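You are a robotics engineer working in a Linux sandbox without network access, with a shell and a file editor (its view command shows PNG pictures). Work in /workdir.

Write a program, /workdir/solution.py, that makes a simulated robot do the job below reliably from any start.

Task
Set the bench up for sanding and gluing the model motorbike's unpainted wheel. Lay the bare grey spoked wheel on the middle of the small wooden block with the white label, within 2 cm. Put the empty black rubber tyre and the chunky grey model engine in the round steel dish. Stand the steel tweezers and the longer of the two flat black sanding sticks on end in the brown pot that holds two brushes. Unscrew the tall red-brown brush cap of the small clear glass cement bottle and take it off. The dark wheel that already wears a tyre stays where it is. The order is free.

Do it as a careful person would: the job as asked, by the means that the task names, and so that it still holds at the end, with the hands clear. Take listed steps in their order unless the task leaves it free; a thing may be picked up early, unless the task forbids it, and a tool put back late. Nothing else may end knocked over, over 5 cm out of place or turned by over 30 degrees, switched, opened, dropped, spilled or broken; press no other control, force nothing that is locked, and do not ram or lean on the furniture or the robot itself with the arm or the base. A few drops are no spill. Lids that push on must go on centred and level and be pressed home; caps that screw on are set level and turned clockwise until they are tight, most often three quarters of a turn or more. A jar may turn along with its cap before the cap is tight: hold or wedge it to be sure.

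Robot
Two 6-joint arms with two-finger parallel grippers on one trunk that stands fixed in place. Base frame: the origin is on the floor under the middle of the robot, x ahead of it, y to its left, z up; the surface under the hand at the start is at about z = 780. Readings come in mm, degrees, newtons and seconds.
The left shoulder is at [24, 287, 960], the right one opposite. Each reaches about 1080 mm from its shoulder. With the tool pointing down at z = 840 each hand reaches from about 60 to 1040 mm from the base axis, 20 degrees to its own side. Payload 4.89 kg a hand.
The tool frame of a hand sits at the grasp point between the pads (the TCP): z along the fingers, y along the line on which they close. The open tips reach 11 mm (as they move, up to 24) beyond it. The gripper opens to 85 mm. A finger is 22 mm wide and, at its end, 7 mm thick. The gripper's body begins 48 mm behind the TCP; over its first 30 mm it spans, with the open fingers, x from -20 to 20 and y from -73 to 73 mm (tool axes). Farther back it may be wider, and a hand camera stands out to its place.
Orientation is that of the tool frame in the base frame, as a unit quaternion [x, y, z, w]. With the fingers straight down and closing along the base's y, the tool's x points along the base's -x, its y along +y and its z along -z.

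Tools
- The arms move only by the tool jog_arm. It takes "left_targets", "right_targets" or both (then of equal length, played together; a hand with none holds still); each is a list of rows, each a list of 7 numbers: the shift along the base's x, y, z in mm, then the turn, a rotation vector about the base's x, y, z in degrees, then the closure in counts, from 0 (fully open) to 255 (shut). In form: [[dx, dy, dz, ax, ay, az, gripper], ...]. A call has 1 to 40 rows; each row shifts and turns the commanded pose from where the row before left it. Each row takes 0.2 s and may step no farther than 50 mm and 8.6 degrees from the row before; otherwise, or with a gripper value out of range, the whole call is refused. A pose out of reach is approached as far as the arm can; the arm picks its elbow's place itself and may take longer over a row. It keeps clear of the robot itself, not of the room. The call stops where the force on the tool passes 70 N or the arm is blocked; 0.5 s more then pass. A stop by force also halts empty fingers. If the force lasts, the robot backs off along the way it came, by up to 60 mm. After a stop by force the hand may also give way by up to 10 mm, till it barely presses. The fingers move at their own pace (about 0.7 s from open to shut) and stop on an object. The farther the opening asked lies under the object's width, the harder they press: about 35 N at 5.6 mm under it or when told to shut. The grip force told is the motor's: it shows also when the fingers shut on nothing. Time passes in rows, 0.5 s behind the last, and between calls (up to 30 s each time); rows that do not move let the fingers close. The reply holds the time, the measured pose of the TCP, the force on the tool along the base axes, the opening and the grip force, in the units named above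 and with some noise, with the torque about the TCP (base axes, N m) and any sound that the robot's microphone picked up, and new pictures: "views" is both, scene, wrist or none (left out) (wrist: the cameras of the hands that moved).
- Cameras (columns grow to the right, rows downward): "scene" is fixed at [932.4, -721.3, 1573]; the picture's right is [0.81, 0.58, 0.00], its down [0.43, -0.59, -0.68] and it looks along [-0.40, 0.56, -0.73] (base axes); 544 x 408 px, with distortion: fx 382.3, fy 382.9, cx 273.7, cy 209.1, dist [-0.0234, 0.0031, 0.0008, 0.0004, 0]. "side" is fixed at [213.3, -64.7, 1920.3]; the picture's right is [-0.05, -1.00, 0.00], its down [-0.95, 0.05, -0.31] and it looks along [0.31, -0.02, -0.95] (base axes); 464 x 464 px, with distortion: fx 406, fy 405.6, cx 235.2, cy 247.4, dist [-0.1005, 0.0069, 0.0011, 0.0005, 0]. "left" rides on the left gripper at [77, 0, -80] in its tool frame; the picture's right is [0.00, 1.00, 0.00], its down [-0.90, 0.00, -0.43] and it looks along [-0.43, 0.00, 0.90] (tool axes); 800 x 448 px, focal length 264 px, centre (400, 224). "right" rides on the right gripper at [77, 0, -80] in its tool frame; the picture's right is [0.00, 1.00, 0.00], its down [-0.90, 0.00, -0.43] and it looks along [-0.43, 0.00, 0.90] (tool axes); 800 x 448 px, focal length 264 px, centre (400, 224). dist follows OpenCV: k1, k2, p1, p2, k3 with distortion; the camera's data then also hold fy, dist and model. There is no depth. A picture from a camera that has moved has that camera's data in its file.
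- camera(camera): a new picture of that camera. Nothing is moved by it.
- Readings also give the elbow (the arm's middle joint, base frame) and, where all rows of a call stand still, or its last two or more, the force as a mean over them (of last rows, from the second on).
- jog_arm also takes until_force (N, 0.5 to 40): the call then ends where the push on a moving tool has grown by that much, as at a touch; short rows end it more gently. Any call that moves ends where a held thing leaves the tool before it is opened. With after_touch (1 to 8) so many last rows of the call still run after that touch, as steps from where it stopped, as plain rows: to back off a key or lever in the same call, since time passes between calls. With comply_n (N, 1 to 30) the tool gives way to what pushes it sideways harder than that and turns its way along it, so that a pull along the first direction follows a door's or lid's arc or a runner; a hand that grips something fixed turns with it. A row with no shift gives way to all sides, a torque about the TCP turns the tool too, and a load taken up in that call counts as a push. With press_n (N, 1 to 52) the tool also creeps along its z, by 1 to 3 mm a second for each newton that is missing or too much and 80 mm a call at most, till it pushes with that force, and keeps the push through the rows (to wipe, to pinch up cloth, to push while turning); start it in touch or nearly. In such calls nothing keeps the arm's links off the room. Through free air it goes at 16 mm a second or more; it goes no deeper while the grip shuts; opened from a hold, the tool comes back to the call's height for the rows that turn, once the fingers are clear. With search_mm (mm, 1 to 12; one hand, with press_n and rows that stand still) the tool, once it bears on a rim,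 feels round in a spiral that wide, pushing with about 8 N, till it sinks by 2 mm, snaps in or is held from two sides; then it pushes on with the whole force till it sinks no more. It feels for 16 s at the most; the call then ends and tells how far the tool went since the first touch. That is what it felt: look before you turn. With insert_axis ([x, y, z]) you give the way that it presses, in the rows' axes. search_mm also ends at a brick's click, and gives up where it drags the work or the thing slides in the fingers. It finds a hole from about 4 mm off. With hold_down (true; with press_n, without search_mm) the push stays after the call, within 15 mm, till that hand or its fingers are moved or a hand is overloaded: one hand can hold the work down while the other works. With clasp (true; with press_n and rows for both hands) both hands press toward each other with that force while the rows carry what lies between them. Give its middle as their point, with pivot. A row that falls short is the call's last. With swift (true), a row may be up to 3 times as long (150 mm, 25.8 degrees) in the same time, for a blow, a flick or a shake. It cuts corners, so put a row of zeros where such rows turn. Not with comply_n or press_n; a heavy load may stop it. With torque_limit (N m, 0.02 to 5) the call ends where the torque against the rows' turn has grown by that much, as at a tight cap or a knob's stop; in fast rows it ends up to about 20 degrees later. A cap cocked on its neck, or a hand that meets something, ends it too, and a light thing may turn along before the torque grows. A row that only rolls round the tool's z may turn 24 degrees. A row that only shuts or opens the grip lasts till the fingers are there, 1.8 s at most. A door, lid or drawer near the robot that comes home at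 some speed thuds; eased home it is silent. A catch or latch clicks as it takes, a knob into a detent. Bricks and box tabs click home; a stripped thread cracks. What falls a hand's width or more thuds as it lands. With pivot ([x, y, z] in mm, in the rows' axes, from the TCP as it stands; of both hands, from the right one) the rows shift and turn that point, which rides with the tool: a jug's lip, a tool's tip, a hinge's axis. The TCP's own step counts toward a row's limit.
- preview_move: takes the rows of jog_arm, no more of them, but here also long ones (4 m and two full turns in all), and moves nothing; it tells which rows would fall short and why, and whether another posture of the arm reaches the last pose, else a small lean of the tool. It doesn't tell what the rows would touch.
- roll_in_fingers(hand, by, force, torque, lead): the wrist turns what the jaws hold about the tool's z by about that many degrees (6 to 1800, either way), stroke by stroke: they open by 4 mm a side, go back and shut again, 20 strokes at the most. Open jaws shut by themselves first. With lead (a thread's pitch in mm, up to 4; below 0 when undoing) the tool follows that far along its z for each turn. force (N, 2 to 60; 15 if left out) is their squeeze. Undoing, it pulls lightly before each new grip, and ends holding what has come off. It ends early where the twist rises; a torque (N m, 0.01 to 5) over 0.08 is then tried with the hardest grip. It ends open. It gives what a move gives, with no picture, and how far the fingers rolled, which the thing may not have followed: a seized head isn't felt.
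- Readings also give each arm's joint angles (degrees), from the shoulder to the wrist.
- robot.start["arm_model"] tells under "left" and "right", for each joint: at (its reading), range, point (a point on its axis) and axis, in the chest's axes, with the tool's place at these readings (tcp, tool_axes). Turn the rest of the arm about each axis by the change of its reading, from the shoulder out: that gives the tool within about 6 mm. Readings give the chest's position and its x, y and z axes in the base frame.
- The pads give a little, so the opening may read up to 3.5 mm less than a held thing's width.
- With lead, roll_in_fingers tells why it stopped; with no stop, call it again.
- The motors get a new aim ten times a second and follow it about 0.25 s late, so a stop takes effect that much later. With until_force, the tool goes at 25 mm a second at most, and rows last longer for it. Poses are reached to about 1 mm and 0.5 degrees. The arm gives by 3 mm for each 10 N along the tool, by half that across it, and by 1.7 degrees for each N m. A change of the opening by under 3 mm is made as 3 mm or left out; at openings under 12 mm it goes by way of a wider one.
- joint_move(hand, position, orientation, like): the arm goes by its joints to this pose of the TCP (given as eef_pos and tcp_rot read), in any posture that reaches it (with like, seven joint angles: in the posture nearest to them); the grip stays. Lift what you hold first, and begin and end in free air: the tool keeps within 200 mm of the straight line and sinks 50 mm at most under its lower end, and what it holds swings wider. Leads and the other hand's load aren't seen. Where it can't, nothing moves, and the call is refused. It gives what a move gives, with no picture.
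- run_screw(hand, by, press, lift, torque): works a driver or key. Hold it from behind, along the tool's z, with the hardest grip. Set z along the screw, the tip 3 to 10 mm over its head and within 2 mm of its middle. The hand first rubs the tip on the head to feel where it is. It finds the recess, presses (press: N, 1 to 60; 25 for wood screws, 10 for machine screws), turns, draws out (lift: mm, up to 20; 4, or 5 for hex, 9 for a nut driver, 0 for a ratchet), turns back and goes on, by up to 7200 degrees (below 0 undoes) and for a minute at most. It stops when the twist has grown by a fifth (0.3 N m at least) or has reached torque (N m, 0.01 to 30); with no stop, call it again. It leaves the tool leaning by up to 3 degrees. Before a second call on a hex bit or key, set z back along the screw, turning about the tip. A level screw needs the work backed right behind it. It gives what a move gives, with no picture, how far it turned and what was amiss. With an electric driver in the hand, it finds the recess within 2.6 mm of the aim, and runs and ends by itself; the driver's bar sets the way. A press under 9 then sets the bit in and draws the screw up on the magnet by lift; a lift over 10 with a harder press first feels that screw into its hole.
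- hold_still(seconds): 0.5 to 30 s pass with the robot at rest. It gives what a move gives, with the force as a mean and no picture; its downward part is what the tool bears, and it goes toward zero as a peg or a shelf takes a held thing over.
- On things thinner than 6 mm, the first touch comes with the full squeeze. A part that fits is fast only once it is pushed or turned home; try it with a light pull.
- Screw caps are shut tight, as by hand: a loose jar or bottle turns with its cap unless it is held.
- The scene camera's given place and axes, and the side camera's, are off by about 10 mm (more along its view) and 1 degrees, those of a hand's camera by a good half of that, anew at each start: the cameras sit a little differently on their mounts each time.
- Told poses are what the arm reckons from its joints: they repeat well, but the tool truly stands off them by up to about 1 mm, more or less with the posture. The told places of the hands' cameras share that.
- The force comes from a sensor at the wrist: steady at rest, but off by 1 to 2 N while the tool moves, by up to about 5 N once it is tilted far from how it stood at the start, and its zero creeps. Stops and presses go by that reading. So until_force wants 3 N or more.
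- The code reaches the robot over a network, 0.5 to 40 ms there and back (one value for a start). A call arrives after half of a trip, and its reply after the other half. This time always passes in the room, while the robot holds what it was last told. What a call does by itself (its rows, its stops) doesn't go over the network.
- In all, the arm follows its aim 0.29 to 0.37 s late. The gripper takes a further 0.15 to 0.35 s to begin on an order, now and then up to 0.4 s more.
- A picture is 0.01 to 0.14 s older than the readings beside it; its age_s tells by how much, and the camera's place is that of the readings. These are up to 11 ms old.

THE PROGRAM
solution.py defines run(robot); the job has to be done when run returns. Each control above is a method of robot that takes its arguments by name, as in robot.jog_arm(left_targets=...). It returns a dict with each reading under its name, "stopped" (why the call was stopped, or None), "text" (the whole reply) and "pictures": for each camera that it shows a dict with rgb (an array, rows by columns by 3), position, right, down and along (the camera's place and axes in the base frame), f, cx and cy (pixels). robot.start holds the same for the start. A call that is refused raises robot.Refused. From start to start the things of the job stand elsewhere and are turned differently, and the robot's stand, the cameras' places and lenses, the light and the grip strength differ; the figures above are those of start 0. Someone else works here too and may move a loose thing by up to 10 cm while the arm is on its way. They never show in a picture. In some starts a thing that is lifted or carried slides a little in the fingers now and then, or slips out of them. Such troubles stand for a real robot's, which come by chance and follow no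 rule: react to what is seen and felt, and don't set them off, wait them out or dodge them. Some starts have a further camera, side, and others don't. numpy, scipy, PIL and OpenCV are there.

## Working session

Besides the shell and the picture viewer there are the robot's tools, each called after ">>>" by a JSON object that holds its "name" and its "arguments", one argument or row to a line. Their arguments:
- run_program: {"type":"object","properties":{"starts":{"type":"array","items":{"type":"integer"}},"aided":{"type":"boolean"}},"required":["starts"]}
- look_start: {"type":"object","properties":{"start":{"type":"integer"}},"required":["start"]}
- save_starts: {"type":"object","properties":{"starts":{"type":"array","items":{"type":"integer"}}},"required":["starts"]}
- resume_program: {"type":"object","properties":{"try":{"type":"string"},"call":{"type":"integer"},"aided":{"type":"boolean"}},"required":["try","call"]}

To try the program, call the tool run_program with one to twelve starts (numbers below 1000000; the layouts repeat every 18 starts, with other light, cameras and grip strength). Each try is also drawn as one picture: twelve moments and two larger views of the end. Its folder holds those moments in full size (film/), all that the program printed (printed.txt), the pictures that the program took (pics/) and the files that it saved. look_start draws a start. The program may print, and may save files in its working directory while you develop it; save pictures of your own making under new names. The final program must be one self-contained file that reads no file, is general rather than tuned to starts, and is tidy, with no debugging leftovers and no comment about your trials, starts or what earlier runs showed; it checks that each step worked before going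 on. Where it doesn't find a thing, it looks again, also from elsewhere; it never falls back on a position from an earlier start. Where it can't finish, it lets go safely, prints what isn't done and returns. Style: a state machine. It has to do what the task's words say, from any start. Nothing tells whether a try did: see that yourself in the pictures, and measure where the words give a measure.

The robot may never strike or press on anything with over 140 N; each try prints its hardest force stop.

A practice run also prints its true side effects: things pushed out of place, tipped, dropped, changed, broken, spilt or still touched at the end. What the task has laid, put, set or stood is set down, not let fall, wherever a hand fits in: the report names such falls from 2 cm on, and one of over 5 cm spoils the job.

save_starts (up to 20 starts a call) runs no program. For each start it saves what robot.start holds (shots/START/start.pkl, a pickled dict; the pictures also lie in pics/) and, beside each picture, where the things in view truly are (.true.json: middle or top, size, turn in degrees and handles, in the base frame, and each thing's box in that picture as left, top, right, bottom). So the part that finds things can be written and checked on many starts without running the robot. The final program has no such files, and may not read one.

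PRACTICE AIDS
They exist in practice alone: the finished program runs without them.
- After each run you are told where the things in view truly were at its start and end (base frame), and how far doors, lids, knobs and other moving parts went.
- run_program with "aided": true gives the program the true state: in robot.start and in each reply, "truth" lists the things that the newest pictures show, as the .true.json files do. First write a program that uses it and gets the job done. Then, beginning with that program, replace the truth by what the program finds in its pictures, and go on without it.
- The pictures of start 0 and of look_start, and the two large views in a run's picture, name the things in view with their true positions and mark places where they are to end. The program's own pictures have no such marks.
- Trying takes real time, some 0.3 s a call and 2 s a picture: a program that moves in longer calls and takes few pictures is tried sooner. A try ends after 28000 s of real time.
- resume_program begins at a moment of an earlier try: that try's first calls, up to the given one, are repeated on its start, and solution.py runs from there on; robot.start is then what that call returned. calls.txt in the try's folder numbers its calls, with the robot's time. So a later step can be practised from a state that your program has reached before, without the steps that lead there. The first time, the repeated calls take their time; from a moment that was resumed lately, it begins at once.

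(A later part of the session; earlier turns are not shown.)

```bash
cd /workdir && cat src/30_rig.py src/40_bench.py
```

```text
# ---------------------------------------------------------------------------- moving

# Room that the arms keep out of, as boxes (low corner, high corner).
FIXTURES = np.array([
    [[900, -2000, 1190], [2000, 2000, 2000]],       # the shelf
    [[1120, -2000, 0], [2000, 2000, 2000]],         # the wall
    [[-200, -50, 0], [50, 50, 2000]],               # the robot's mast
    [[-200, -600, 0], [175, 600, 800]],             # the robot's mounting plate
], float)
LAMP_CORNER = np.array([690.0, 420.0, 1175.0])      # until it is seen, the lamp may hang anywhere beyond this
LAMP_RADIUS = 85.0
CLEAR = 6.0             # the margin that is kept on the way
BENCH_GRID = Grid(120.0, -700.0, 201, 281, 5.0)


class Setback(Exception):
    """A step did not work; the state machine decides what follows."""


class NoWay(Setback):
    """A pose can't be reached; nothing has moved."""


class Moved(Setback):
    """A thing is not where it was seen a moment ago."""


class Lost(Moved):
    """A thing is nowhere near where it was expected."""

    def __init__(self, shape):
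        super().__init__(f"the {shape.name} is not to be seen")
        self.shape = shape


class Relief:
    """How high things stand on the bench, for keeping hands and loads clear of them."""

    def __init__(self, height):
        self.height, self.cache = height, {}

    def gap(self, centres, radii):
        """Height of each ball above the lowest place where it could rest."""
        gaps = np.empty(centres.shape[:-1])
        sizes = np.ceil(radii / 5) * 5
        for size in np.unique(sizes):
            if size not in self.cache:
                span = np.arange(-size, size + 1, BENCH_GRID.cell)
                depth = size ** 2 - span[:, None] ** 2 - span ** 2
                self.cache[size] = ndimage.grey_dilation(self.height, footprint=depth >= 0, structure=np.sqrt(np.abs(depth)))
            part = centres[..., sizes == size, :]
            gaps[..., sizes == size] = part[..., 2] - BENCH_GRID.sample(self.cache[size], part) + size - radii[sizes == size]
        return gaps


class Rig:
    """The robot: checked routes, moves, readings and pictures."""

    def __init__(self, robot):
        self.robot, self.reply = robot, robot.start
        self.left, self.right = Arm("left", robot.start), Arm("right", robot.start)
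        self.mounts = {}
        self.lamp = LAMP_CORNER
        self.relief = Relief(np.full((BENCH_GRID.rows, BENCH_GRID.cols), BENCH + 135))

    def other(self, arm):
        return self.left if arm is self.right else self.right

    def reading(self, arm, name):
        return np.array(self.reply[f"{arm.name}_{name}"], float)

    def gaps(self, arm, poses, opening=None, other_pose=None, other_opening=None):
        """Three margins for each pose: of the arm to its joint limits, the room, itself and the other arm;
        of the hand to the things on the bench; and of the fingers and their load to these."""
        slack, centres, radii = arm.posture(poses, opening)
        outside = np.maximum(FIXTURES[:, 0] - centres[:, :, None], centres[:, :, None] - FIXTURES[:, 1])
        room = np.minimum(np.linalg.norm(np.maximum(outside, 0), axis=-1).min(-1),
                          np.linalg.norm(np.maximum(self.lamp - centres, 0), axis=-1) - LAMP_RADIUS) - radii
        own = np.linalg.norm(centres[:, :-16, None] - centres[:, None, -13:], axis=-1) - radii[:-16, None] - radii[-13:]
        own[:, :13] -= 16       # the robot keeps its gripper this much farther from its forearm
        other = self.other(arm)
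        _, balls, sizes = other.posture(other.pose if other_pose is None else other_pose, other_opening)
        apart = np.linalg.norm(centres[:, :, None] - balls[0], axis=-1) - radii[:, None] - sizes
        apart[:, :4, :4] = np.inf
        apart[:, :, -5:] -= 35  # and its arm this much farther from the other upper arm
        floor = self.relief.gap(centres, radii)
        tips = np.r_[:4, len(hand_balls(0)) + np.arange(len(arm.load))]
        return np.array([np.min([slack, room.min(1) + 5, own.min((1, 2)), apart.min((1, 2)), floor[:, -16:].min(1) - 8], 0),
                         np.delete(floor, tips, 1).min(1), floor[:, tips].min(1)])

    def routes(self, arm, start, goal):
        """Clear ways (up, across, down) between two poses as lists of corner poses, the straightest and lowest first."""
        ends, lifts = (start, np.array(goal, float)), np.arange(0, 300, 10)
        columns = [self.gaps(arm, [raised(end, by) for by in lifts])[0] for end in ends]
        margin = min(CLEAR, columns[0][0] - 1, columns[1][0] - 1)
        ceilings = [end[2] + lifts[np.cumprod(column >= margin).sum() - 1] for end, column in zip(ends, columns)]
        detours = [None] + [(x, y * arm.inward) for x, y in ((560, -150), (480, 50), (620, -350), (680, 0))]
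        for detour, level in itertools.product(detours if columns[1][0] > 0 else [], (0, 10, 20, 35, 50, 75, 110, 150, 200, 260)):
            level += min(end[2] for end in ends)
            corners = [raised(end, np.clip(level, end[2], ceiling) - end[2]) for end, ceiling in zip(ends, ceilings)] + [ends[1]]
            if detour:
                middle = (corners[0] + corners[1]) / 2
                corners.insert(1, np.array([*detour, max(level, middle[2]), middle[3], 0.0]))
            legs = [between(a, b, 15, 6) for a, b in zip([start] + corners, corners)]
            gaps = self.gaps(arm, np.vstack(legs))
            if gaps[0].min() >= margin and gaps[1:, len(legs[0]) - 1:-len(legs[-1])].min() >= CLEAR:
                yield corners

    def above(self, arm, pose, least=0.0):
        """The lowest pose over the given one at which the hand and its load are clear of the bench."""
        poses = np.array([raised(pose, by) for by in np.arange(least, 200, 5)])
        return poses[np.argmax(self.gaps(arm, poses)[1:].min(0) >= CLEAR)]

    @staticmethod
    def rows(arm, poses):
        """The rows that take a hand through poses, as an argument of jog_arm."""
        closure = int(round(255 * (1 - arm.opening / FULL_OPEN)))
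        places, axes = np.vstack([arm.pose, poses])[:, :3], np.concatenate([[arm.axes], tool_axes(poses)])
        turns = Rotation.from_matrix(axes[1:] @ axes[:-1].transpose(0, 2, 1)).as_rotvec(degrees=True)
        return {arm.name + "_targets": [[*row, closure] for row in np.hstack([np.diff(places, axis=0), turns]).round(4).tolist()]}

    def follow(self, arm, poses, opening=None, **options):
        """Plays one row for each pose. Returns why the move stopped, or None."""
        arm.opening = arm.opening if opening is None else float(np.clip(opening, 0, FULL_OPEN))
        for first in range(0, len(poses), 40):
            part = np.array(poses[first:first + 40], float)
            self.reply = self.robot.jog_arm(**self.rows(arm, part), **options)
            arm.pose, arm.axes = part[-1], tool_axes(part[-1])
            if self.reply["stopped"] or np.linalg.norm(self.reading(arm, "eef_pos") - arm.pose[:3]) > 12 or "out of reach" in self.reply["text"]:
                arm.adopt(self.reply)
                return self.reply["stopped"] or "the arm fell short"
        return None

    def move(self, arm, corners, step=45.0):
        """Moves through corner poses and insists on arriving."""
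        corners = [arm.pose] + list(corners)
        poses = []
        for a, b in zip(corners, corners[1:]):
            if np.abs(b - a).max() > 0.01:
                leg = between(a, b, step)
                poses += [*leg, b] if len(leg) > 1 else [b]
        why = self.follow(arm, poses + [corners[-1]])
        if why:
            raise Setback(f"the {arm.name} hand was stopped: {why}")

    def travel(self, arm, goal):
        """Goes to a pose by the first clear way that the robot itself expects to manage."""
        by_rest = (out + back for back in itertools.islice(self.routes(arm, arm.rest, goal), 3)
                   for out in itertools.islice(self.routes(arm, arm.pose, arm.rest), 3))
        for corners in itertools.chain(itertools.islice(self.routes(arm, arm.pose, goal), 15), by_rest):
            poses = np.vstack([between(a, b, 120, 25) for a, b in zip([arm.pose] + corners, corners)])
            if "fall short" not in self.robot.preview_move(**self.rows(arm, poses[:40]))["text"]:
                return self.move(arm, corners, 30.0 if len(arm.load) else 45.0)
        raise NoWay(f"there is no clear way for the {arm.name} hand")

    def rise(self, arm):
        """Takes a hand straight up until it is clear of the bench."""
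        self.move(arm, [self.above(arm, arm.pose)], 15)

    def park(self, arm):
        """Takes a hand out to its own side, clear of the work."""
        if np.abs(arm.pose - arm.rest).max() > 5:
            self.travel(arm, arm.rest)

    def feel(self, arm, goal, force=4.0):
        """Creeps towards a pose until something resists. Returns the distance left, or None if nothing did."""
        why = self.follow(arm, [*between(arm.pose, goal, 4.0), goal], until_force=force)
        if why and "as was asked" not in why:
            raise Setback(f"the {arm.name} hand was stopped: {why}")
        return float(np.linalg.norm(arm.pose[:3] - goal[:3])) if why else None

    def grip(self, arm, opening):
        """Drives the fingers and returns the opening that they come to."""
        self.follow(arm, [arm.pose], opening)
        return float(self.reading(arm, "opening"))

    def gripping(self, arm, width, leeway):
        """Whether the fingers press on something of a given width."""
        return abs(self.reading(arm, "opening") - width) <= leeway and self.reading(arm, "grip_force") > 2.5

    def holding(self, arm, width, leeway):
        """Whether a hand that has lifted a thing still has it."""
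        return len(arm.load) > 0 and self.gripping(arm, width, leeway)

    def let_go(self, arm, wider, back=45.0):
        """Opens the fingers and draws them back."""
        self.grip(arm, self.reading(arm, "opening") + wider)
        arm.load = NO_LOAD
        self.move(arm, [drawn_back(arm.pose, back)], 10)

    def put_down(self, arm):
        """Lowers what a hand holds until it rests on whatever is under it, and lets it go."""
        self.feel(arm, raised(arm.pose, BENCH - arm.pose[2]), 3.5)
        self.let_go(arm, 12)

    def look(self, arm):
        picture = self.robot.camera(camera=arm.name)["pictures"][arm.name]
        pose, opening = arm.measured(self.reply), float(self.reading(arm, "opening"))
        hulls = [pose[:3] + hull @ tool_axes(pose).T for hull in finger_hulls(opening)]
        balls = []
        for each in (arm, self.other(arm)):
            _, centres, radii = each.posture(each.pose)
            balls.append(np.column_stack([centres[0], radii * 1.15]))
        return View(picture, arm.name, hulls, np.vstack([balls[0][len(hand_balls(0)):], balls[1]]), self.mounts.get(arm.name))


# ---------------------------------------------------------------------------- knowing the bench

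# Poses of the left hand from which the bench is surveyed; the right hand mirrors them.
SURVEY = np.array([(470, 350, 1020, 20, -20), (340, 170, 1020, -20, -15), (480, 60, 1020, -40, 0), (560, 180, 1000, 50, 0),
                   (640, 120, 1000, -60, -20), (730, 110, 990, 35, -5), (770, 20, 980, -15, 10),
                   (800, 130, 985, -80, -10), (800, 60, 985, 80, -10)], float)
LAMP_SURVEY = np.array([(640, 120, 1090, 30, 85), (600, 220, 1100, 30, 85), (480, 300, 1090, 30, 85)], float)
SURVEY_GRID = Grid(200.0, -600.0, 450, 600, 2.0)
UNSEEN = BENCH + 60     # how high things are taken to stand where no picture tells
BLOCK_TOP, DISH_FLOOR, POT_FLOOR = 16.0, 14.0, 9.0                      # heights over their feet
LEDGES = {BLOCK: (BLOCK_TOP,), DISH: (DISH_FLOOR, 41.0), POT: (85.0,)}  # on which a stray thing may come to lie


def find_lamp(views):
    """The middle of the lamp's head, just behind the brightest patch that all views agree on; or None."""
    places = np.moveaxis(np.mgrid[600:1000:6, 340:800:6, 1100:1240:6], 0, -1).astype(float)
    glow = []
    for view in views:
        light = view.rgb.mean(2)
        stand_out = (cv2.GaussianBlur(light, (0, 0), 10) - cv2.GaussianBlur(light, (0, 0), 35)) * view.free
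        glow.append(pick(stand_out, view.project(places).reshape(len(places), -1, 2)).reshape(places.shape[:-1]))
    glow = np.min(glow, 0)
    return places[glow > 0.85 * glow.max()].mean(0) + [-12, 15, 15] if glow.max() > 25 else None


class Bench:
    """Where the things are, and the looking that finds it out."""

    def __init__(self, rig):
        self.rig = rig
        self.heights = np.full((BENCH_GRID.rows, BENCH_GRID.cols), UNSEEN)
        self.leads = {shape: [] for shape in SHAPES}    # places where a thing may be
        self.spots = {}                                 # where each thing was last seen
        self.doubted = {}                               # where a glance last failed to confirm a thing
        self.handled = set()                            # things that have been lifted, and so may lie on others
        self.placed = {}                                # for each cargo that has been set down, the side of its goal
        self.scan = None                                # the latest close look

    @staticmethod
    def under(place, radius):
        return np.linalg.norm(BENCH_GRID.points() - place[:2], axis=-1) < radius

    def footprint(self, shape):
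        """The cells under a thing and just around it."""
        return np.any([self.under(self.spots[shape].point(x, y, 0), radius + 7) for x, y, radius, _ in shape.body], 0)

    def shape_relief(self, without=None):
        """Gives the rig the measured heights with the known things on them, less one that is to be taken."""
        height = self.heights.copy()
        if without:
            cells = self.footprint(without)
            height[cells] = np.minimum(height[cells], self.spots[without].at[2])
        cylinders = [(spot.point(x, y, top), radius + 1) for shape, spot in self.spots.items() if shape is not without
                     for x, y, radius, top in shape.body]
        for cargo, side in self.placed.items():
            out, radius, top = cargo.heap
            cylinders.append((self.spots[cargo.goal].at + out * heading(side) + [0, 0, top], radius))
        for top, radius in cylinders:
            cells = self.under(top, radius)
            height[cells] = np.maximum(height[cells], top[2])
        self.rig.relief = Relief(height)

    def remove(self, shape):
        """Forgets a thing's place once it has been lifted from there."""
        cells = self.footprint(shape)
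        self.heights[cells] = np.minimum(self.heights[cells], self.spots.pop(shape).at[2])
        self.leads[shape] = []
        self.handled.add(shape)
        self.shape_relief()

    def measure(self, scan):
        measured = scan.heights()
        top = ndimage.maximum_filter(np.where(scan.litter(), np.fmax(measured, MAT) + 2.5, np.nan_to_num(measured)), 2)
        seen = np.pad(ndimage.binary_erosion(~np.isnan(measured), iterations=3)[1:-1, 1:-1], 1)
        known = scan.grid.sample(seen.astype(float), BENCH_GRID.points()) > 0.99
        self.heights[known] = scan.grid.sample(top, BENCH_GRID.points())[known]

    def sightings(self, scan, shape):
        """The likeliest spots of a thing in a scan, the best first."""
        found = scan.find(shape, MAT - 1, 4, 4)
        if shape in self.handled:
            found += scan.find(shape, MAT + 8, 5, 2)
            for goal, ledges in LEDGES.items():
                if goal in self.spots and scan.grid.holds(self.spots[goal].at):
                    foot = self.spots[goal].at
                    near = Scan(scan.views, Grid.around(foot, 143.5, 1.5))
                    found += [spot for ledge in ledges for spot in near.find(shape, foot[2] + ledge, 4, 2) if spot.distance(foot) < 70]
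        return sorted(found, key=lambda spot: -spot.score)

    def views_from(self, arm, poses):
        """Pictures from those of some poses that a hand can get to."""
        views = []
        self.rig.park(self.rig.other(arm))
        for pose in poses:
            with suppress(NoWay):
                self.rig.travel(arm, pose)
                views.append(self.rig.look(arm))
        return views

    def survey_with(self, arm, aside):
        """Views of one side of the bench. They also tell how the camera sits, and more are taken till they agree."""
        views = []
        for shift in aside + np.array([0, -30, 30]):
            views += self.views_from(arm, (SURVEY + [0, shift, 0, shift / 2, 0]) * [1, -arm.inward, 1, -arm.inward, 1])
            mount = adjust(views, np.zeros(6), (1, 6))
            if mount is not None:
                self.rig.mounts.setdefault(arm.name, mount)
                for view in views:
                    view.mask_robot(13)
                break
        return views

    def survey(self, shapes, aside=0.0):
        """Looks over the whole bench with both hands, and notes where the given things may be."""
        rig = self.rig
        views = self.survey_with(rig.left, aside)
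        if rig.lamp is LAMP_CORNER:
            upward = self.views_from(rig.left, LAMP_SURVEY)
            lamp = find_lamp(upward) if len(upward) > 1 else None
            rig.lamp = LAMP_CORNER if lamp is None else lamp
        scan = Scan(views + self.survey_with(rig.right, aside), SURVEY_GRID)
        self.measure(scan)
        for shape in shapes:
            self.leads[shape] = self.sightings(scan, shape)
            if shape not in self.handled:
                self.spots[shape] = self.leads[shape][0]
        self.shape_relief()

    def viewpoints(self, point):
        """A hand, and four poses around a point from which it sees the point well; the best choices first."""
        rig = self.rig
        first, second = sorted((rig.left, rig.right), key=lambda arm: np.linalg.norm(arm.pose[:2] - point[:2]) - 2000 * len(arm.load))
        bother = {first: 0, second: 200 if len(first.load) else 22}
        options = itertools.product(bother, (190, 230, 160, 280), (0, -15, 15, -30, -42), range(-180, 181, 20))
        for arm, height, tilt, turn in sorted(options, key=lambda o: bother[o[0]] + abs(o[1] - 190) / 2 + abs(o[2]) + abs(o[3]) / 5):
            yaw, back = bearing(point[:2] - arm.base[:2]) + turn, height * np.tan(np.radians(tilt + 13))
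            eyes = [point + [0, 0, height] - heading(yaw) * (back + a) + heading(yaw + 90) * b for a, b in ((50, 0), (0, 70), (-50, 0), (0, -70))]
            poses = np.array([pose_with(eye, CAMERA_IN_TOOL, yaw, tilt) for eye in eyes])
            if rig.gaps(arm, poses, other_pose=rig.other(arm).rest).min() > CLEAR + 2:
                yield arm, poses

    def inspect(self, point):
        """Looks closely at a point from all sides, and tells whether that could be done."""
        for arm, poses in itertools.islice(self.viewpoints(point), 3):
            views = self.views_from(arm, poses)
            if len(views) > 2:
                self.scan = Scan(views, Grid.around(point, 161.5, 1.5))
                self.measure(self.scan)
                self.shape_relief()
                return True
        return False

    def suspect(self, shape, place):
        """Notes that a thing was near a place, but may have been moved or have rolled away from it."""
        place = np.array([*place[:2], MAT])
        around = [Spot(place + 130 * heading(angle), 0.0, shape.least) for angle in range(0, 360, 90)]
        others = [Spot(lead.at, lead.turn, min(lead.score, shape.least - 0.01)) for lead in self.leads[shape] if lead.distance(place) > 140]
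        self.leads[shape] = [Spot(place, 0.0, 1.0), *around, *others]

    def locate(self, shape):
        """Follows up the leads of a thing until one that has been seen closely beats all others."""
        for _ in range(10):
            leads = [lead for lead in self.leads[shape] if lead.score >= shape.least or not lead.close]
            if not leads:
                break
            lead, *self.leads[shape] = sorted(leads, key=lambda lead: -lead.score - (0 if lead.close else 0.06))
            if lead.close:
                self.leads[shape].append(lead)
                self.spots[shape] = lead
                self.shape_relief()
                return lead
            if self.inspect(lead.point(0, 0, shape.height * 0.8)):
                self.note(shape, lead.at)
        raise Lost(shape)

    def note(self, shape, centre):
        """Takes what the latest close look shows of a thing in place of the leads near its centre."""
        found = self.sightings(self.scan, shape)
        for spot in found:
            spot.close = spot.distance(centre) < 60
        kept = [lead for lead in self.leads[shape] if lead.distance(centre) > 90 or lead.close]
        self.leads[shape] = kept + [spot for spot in found if spot.score > shape.least - 0.1]

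    def confirm(self, arm, shape, hover):
        """Takes a hand to where it sees a thing from near a hover pose, and insists that the thing has stayed put."""
        rig, spot = self.rig, self.spots[shape]
        point, yaw, tilt = spot.point(0, 0, shape.height), hover[3], np.clip(hover[4], -35, 20)
        eye = point + 115 * ([0, 0, 1] - heading(yaw) * np.tan(np.radians(min(tilt + 22, 25))))
        sights = [rig.above(arm, pose) for pose in (pose_with(eye, CAMERA_IN_TOOL, yaw, tilt), raised(hover, 30), hover)]
        rig.travel(arm, sights[np.argmax(rig.gaps(arm, sights)[0] > 2)])
        view = rig.look(arm)
        seen = fit([view], shape, Spot(spot.at, spot.turn), (spot.at[2], spot.at[2]), (0.5, 0.4))
        plain, visible = (values[0, :shape.wanted] for values in showing([view], shape, seen.pose))
        stayed = seen.distance(spot.at) < 5 and plain.sum() / (np.sum(visible / (visible + 0.1)) + 0.5) > shape.least - 0.05
        found_again = shape in self.doubted and self.doubted[shape].distance(spot.at) < 4
        if not stayed and not found_again:
            self.doubted[shape] = spot
            self.suspect(shape, spot.at)
            raise Moved(f"the {shape.name} is no longer where it was")

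    def has_arrived(self, cargo):
        """Tells from the latest close look, which was of its goal, whether a thing is in its place."""
        seen, goal = self.sightings(self.scan, cargo.shape)[0], self.spots[cargo.goal]
        if cargo.in_place(seen, goal, self.scan.views):
            return True
        self.suspect(cargo.shape, (seen if seen.score > cargo.shape.least else goal).at)
        self.placed.pop(cargo, None)
        return False

    def revisit(self, shape):
        """Looks closely at a thing once more."""
        self.suspect(shape, self.spots[shape].at)
        return self.locate(shape)
```

```bash
cd /workdir && cat src/50_cargo.py
```

```text
# ---------------------------------------------------------------------------- ways to take and to set down

def pad_point(width, tilt, depth):
    """The middle of that part of a pad which lies within a depth of its lowest point: in the tool frame, and its height."""
    x, z = np.meshgrid(np.linspace(-11, 11, 45), tip_reach(width) - np.linspace(0, 37, 75))
    height = -x * np.sin(np.radians(tilt)) - z * np.cos(np.radians(tilt))
    height -= height.min()
    low = height <= depth
    return np.array([x[low].mean(), 0.0, z[low].mean()]), height[low].mean()


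@dataclass
class Grasp:
    """A way to hold a thing: the hand's pose, and how the thing then lies in the tool frame."""
    arm: Arm
    pose: np.ndarray
    spot: Spot
    contact: np.ndarray     # where the pads bear on it, in the tool frame
    droop: float = 0.0      # how far it has swung about that point since

    def in_tool(self, x, y, z):
        point = tool_axes(self.pose).T @ (self.spot.point(x, y, z) - self.pose[:3])
        return self.contact + Rotation.from_rotvec([0, -self.droop, 0], degrees=True).apply(point - self.contact)


@dataclass
class Seat:
    """A way to set a thing down: the hand's pose, where that puts the thing from the middle of its goal, and a merit."""
    pose: np.ndarray
    offset: np.ndarray
    merit: float = 0.0


class Cargo:
    """A thing that has to go into or onto another."""
    shape = goal = None
    width = leeway = gape = 0.0     # the opening that holds it, by how much that may differ, and the opening on the way
    tips = depth = 0.0              # how far the fingertips stay above the ground, and how far the pads reach up the thing
    tilts = (0, 15, -15, 28)
    early = 9.0                     # how far above its seat it may come to rest
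    release = 9.0                   # how far the fingers open to let go
    heap = ()                       # the room it takes at its goal: distance from the middle, radius, height

    def holds(self, spot):
        """Places between the pads (x, y in the thing's frame), each with a yaw of the hand."""
        raise NotImplementedError

    def seats(self, grasp, goal, taken):
        """The ways to set the thing down, given the sides of the goal (as bearings) that are taken."""
        raise NotImplementedError

    def grasps(self, arm, spot):
        for tilt in self.tilts:
            contact, height = pad_point(self.width, tilt, self.depth)
            for (x, y), yaw in self.holds(spot):
                point = spot.point(x, y, self.tips + height)
                for unwrapped in arm.yaws(yaw, point):
                    yield Grasp(arm, pose_with(point, contact, unwrapped, tilt), spot, contact)

    def seize(self, rig, arm):
        """Shuts the fingers bit by bit till they press lightly."""
        for opening in np.arange(self.width + 4, max(self.width - 12, -3), -3.2):
            rig.grip(arm, opening)
            if rig.reading(arm, "grip_force") > 10:
                break

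    def balls(self, grasp):
        """The held thing as balls in the tool frame that reach no lower than its foot."""
        radii = np.minimum(self.shape.body[:, 2], 24)
        return np.array([[*grasp.in_tool(x, y, min(radius, top * 0.9)), radius] for (x, y, _, top), radius in zip(self.shape.body, radii)])

    def droop(self, rig, grasp):
        """How far the held thing has swung in the fingers; that matters to a long one only."""
        return grasp.droop

    def in_place(self, seen, goal, views):
        """Whether the thing, let go at its goal, is in it: it is not seen lying beside it or across its rim."""
        return seen.score < self.shape.least or (seen.distance(goal.at) < 40 and seen.at[2] < goal.at[2] + self.goal.height - 8)


class Wheel(Cargo):
    shape, goal, heap = WHEEL, BLOCK, (0, 30, 32)
    width, leeway, gape, tips, depth = 56, 3.5, 69, 2, 11

    def holds(self, spot):
        return [((0, 0), yaw) for yaw in range(0, 360, 15)]

    def seats(self, grasp, goal, taken):
        return [Seat(pose_with(goal.point(0, 0, BLOCK_TOP), grasp.in_tool(0, 0, 0), yaw, grasp.pose[4]), np.zeros(3)) for yaw in range(0, 360, 20)]

    def in_place(self, seen, goal, views):
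        return seen.score > self.shape.least and seen.distance(goal.at) < 12


class Engine(Cargo):
    """Held across its crankcase, and laid to one side of the dish's floor."""
    shape, goal, heap = ENGINE, DISH, (14, 30, 42)
    width, leeway, gape, tips, depth = 28, 4.5, 46, 8, 13

    def holds(self, spot):
        return [((0, 0), spot.turn + turn) for turn in (0, 180)]

    def seats(self, grasp, goal, taken):
        return [Seat(pose_with(goal.point(0, 0, DISH_FLOOR) + 14 * heading(side), grasp.in_tool(-6, 0, 0), side + turn, grasp.pose[4]), 14 * heading(side))
                for side in range(0, 360, 20) for turn in (-90, 90)]


class Tyre(Cargo):
    """Squeezed gently from outside, where it can't catch on a finger. It tips between the pads as it comes to lean on the engine."""
    shape, goal, heap = TYRE, DISH, (0, 40, 62)
    width, leeway, gape, tips, depth = 47, 4, 72, -1, 11
    early, release = 34.0, 21.0

    def holds(self, spot):
        return [((0, 0), yaw) for yaw in range(0, 360, 10)]

    def seize(self, rig, arm):
        """The fingertips swing down as they squash it, so the hand rises between two grips."""
        rig.grip(arm, self.width + 9)
        rig.move(arm, [drawn_back(arm.pose, 2.5)])
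        rig.grip(arm, self.width)

    def seats(self, grasp, goal, taken):
        sides = [(taken[0] + 180 + off, -abs(off) / 3) for off in (0, -15, 15, -30, 30)] if taken else [(side, 0) for side in range(0, 360, 20)]
        out = 7.0 if taken else 1.0
        return [Seat(pose_with(goal.point(0, 0, DISH_FLOOR) + out * heading(side), grasp.in_tool(0, 0, 0), side + turn, grasp.pose[4]), out * heading(side), merit)
                for side, merit in sides for turn in (0, 180)]

    def in_place(self, seen, goal, views):
        if seen.score > self.shape.least:
            return super().in_place(seen, goal, views)
        floor, shifts = goal.point(0, 0, DISH_FLOOR), range(-16, 17, 4)
        for shape in map(leaning_tyre, (33, 20, 48)):
            poses = np.array([[*(floor + [x, y, 0]), turn] for x, y, turn in itertools.product(shifts, shifts, shape.turns)])
            spots = [Spot(pose[:3], pose[3]) for pose in poses[np.argsort(-match(views, shape, poses))[:3]]]
            if max(fit(views, shape, spot, floor[2] + np.array([-4, 8])).score for spot in spots) > shape.least:
                return True
        return False


class LongTool(Cargo):
    """Held near one end by a slanting hand, turned upright, and stood beside the brushes, leaning a little outwards."""
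    goal = POT
    length = inset = 0.0
    ends = skews = ()       # the ends by which it may be held (the sign of x), and how far it may be turned off the pot's wall
    tips, early, release = 0.7, 18.0, 10.0
    places = ((0, 22, 0), (0, 18, -3), (0, 26, -5), (-8, 21, -5), (8, 21, -5), (0, 14, -6))     # along the brushes, beside them, merit
    lean = 6.0

    def holds(self, spot):
        return [((end * (self.length / 2 - self.inset), 0), spot.turn + turn) for end in self.ends for turn in (0, 180)]

    def foot(self, grasp):
        """The free end, in the tool frame."""
        return max((grasp.in_tool(end * self.length / 2, 0, 2) for end in (-1, 1)), key=np.linalg.norm)

    def grasps(self, arm, spot):
        return (grasp for grasp in super().grasps(arm, spot) if self.foot(grasp)[2] > grasp.contact[2])

    def seats(self, grasp, goal, taken):
        foot = self.foot(grasp)
        upright = np.degrees(np.arctan2(*(foot - grasp.contact)[::2]))
        seats = []
        for sign, (x, y, merit), skew, turn in itertools.product((-1, 1), self.places, self.skews, (0, 180)):
            side, place = goal.turn + 90 * sign, goal.point(x, sign * y, POT_FLOOR)
            crowded = any(abs(wrap(side - other)) < 60 for other in taken)
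            pose = pose_with(place, foot, side + skew + turn, upright + (self.lean if turn else -self.lean))
            seats.append(Seat(pose, place - goal.at, merit - abs(skew) / 8 - 12 * crowded))
        return seats


class Tweezers(LongTool):
    shape, ends, skews, heap = TWEEZERS, (-1,), (0, -25, 25, -50, 50), (36, 30, 113)
    length, inset, width, leeway, gape, depth = 105, 14, 3.5, 2.4, 17, 6
    tilts = (-30, -20, -40, 30)


class Stick(LongTool):
    shape, ends, skews, heap = STICK, (-1, 1), (0, -20, 20), (36, 38, 143)
    length, inset, width, leeway, gape, depth = 135, 20, 21.5, 3, 33, 3.5
    tilts = (-30, -20, -40)

    def droop(self, rig, grasp):
        """Follows the stick's edges in the hand's picture: the farther it has swung, the sooner they end."""
        view, pose = rig.look(grasp.arm), grasp.arm.measured(rig.reply)

        def pixels(points):
            return view.project(pose[:3] + points @ tool_axes(pose).T)

        shares = np.arange(0.3, 1.25, 0.005)
        axis = grasp.contact + (self.foot(grasp) - grasp.contact) * shares[:, None]
        shifts = np.array([near + (far - near) * shares for near in np.arange(-3, 3.1, 0.5) for far in near + np.arange(-5, 5.1, 0.5)])
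        support = 0
        for side in (-self.width / 2, self.width / 2):
            lines = pixels(axis + (side + shifts)[..., None] * [0, 1, 0])
            support = support + np.cumsum(edge_along(view, lines[:, :-1], lines[:, 1:]) - 0.35, 1).max(0)
        angles = np.arange(0, 25, 0.5)
        feet = pixels(np.array([self.foot(replace(grasp, droop=angle)) for angle in angles]))
        scores = np.interp(-feet[:, 1], -pixels(axis)[1:, 1], support) - 0.1 * np.abs(angles - grasp.droop)
        return angles[np.argmax(scores)] if scores.max() > 40 else grasp.droop


def ease(rig, arm, poses, opening, weights):
    """How comfortable each pose is; minus infinity where the arm can't take it.

    The weights tell how much it matters that the hand, and the fingertips, are clear of things on the bench."""
    free, hand, tips = rig.gaps(arm, poses, opening, rig.other(arm).rest)
    turned = np.abs(np.asarray(poses)[:, 3] - [bearing(pose[:2] - arm.base[:2]) for pose in poses])
    merit = np.minimum(free, 25) / 3 + weights[0] * np.minimum(hand, 5) + weights[1] * np.minimum(tips, 0) - turned / 40
    return np.where((free > 3) & (hand > -8), merit, -np.inf)


def underfoot(rig, poses, cargo):
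    """For each pose, how far things on the bench stand up into the way of the fingertips."""
    corners = [(x, side * (cargo.gape / 2 + y), tip_reach(cargo.width)) for x in (-12, -4, 4, 12) for side in (-1, 1) for y in (-2, 3, 8)]
    points = poses[:, None, :3] + np.einsum("nij,kj->nki", tool_axes(poses), corners)
    return np.maximum(BENCH_GRID.sample(rig.relief.height, points) - points[..., 2], 0).max(1)


def choose_seat(rig, cargo, grasp, goal, taken, refused=()):
    """The best way to set a held thing down, unlike those that were refused before; or None."""
    arm = grasp.arm
    seats = [replace(seat, pose=np.r_[seat.pose[:3], yaw, seat.pose[4]]) for seat in cargo.seats(grasp, goal, taken)
             for yaw in arm.yaws(seat.pose[3], seat.pose)]
    if not seats:
        return None
    poses, offsets = np.array([seat.pose for seat in seats]), np.array([seat.offset for seat in seats])
    merits = np.minimum(ease(rig, arm, poses, cargo.width, (1, 0)), ease(rig, arm, raised(poses, cargo.goal.height + 25), cargo.width, (0, 0)) + 3)
    merits += [seat.merit - abs(seat.pose[3] - grasp.pose[3]) / 60 for seat in seats]
    for seat in refused:
        merits -= 2 * (np.abs(poses[:, 3] - seat.pose[3]) < 12) + 4 * (np.linalg.norm(offsets - seat.offset, axis=1) < 3)
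    load, arm.load = arm.load, cargo.balls(grasp)
    hovers = ((k, rig.above(arm, poses[k], 20)) for k in np.argsort(-merits)[:30] if np.isfinite(merits[k]))
    best = next((k for k, hover in hovers if np.isfinite(ease(rig, arm, [hover], cargo.width, (0, 0))[0])), None)
    arm.load = load
    return None if best is None else replace(seats[best], merit=merits[best])


def choose_grasp(rig, cargo, spot, goal, taken, failed):
    """The best grasp from which the thing can be set down as well, unlike those that have failed; or None."""
    best, best_merit = None, -np.inf
    for arm in (rig.left, rig.right):
        grasps = list(cargo.grasps(arm, spot))
        poses = np.array([grasp.pose for grasp in grasps])
        merits = np.minimum(ease(rig, arm, poses, cargo.gape, (1, 1.5)), ease(rig, arm, raised(poses, 50), cargo.gape, (0, 0)) + 5)
        merits -= np.abs(poses[:, 4] - cargo.tilts[0]) / 3 + 2 * underfoot(rig, poses, cargo)
        for grasp in failed:
            alike = (np.abs(wrap(poses[:, 3] - grasp.pose[3], 180)) < 25) & (np.linalg.norm(poses[:, :2] - grasp.pose[:2], axis=1) < 15)
            merits -= alike * (6 + 4 * (grasp.arm is arm) + 4 * (np.abs(poses[:, 3:] - grasp.pose[3:]).max(1) < 5))
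        for k in np.argsort(-merits):
            if merits[k] + 10 < best_merit or not np.isfinite(merits[k]):
                break
            seat = choose_seat(rig, cargo, grasps[k], goal, taken)
            if seat and merits[k] + seat.merit > best_merit:
                best, best_merit = grasps[k], merits[k] + seat.merit
    return best
```

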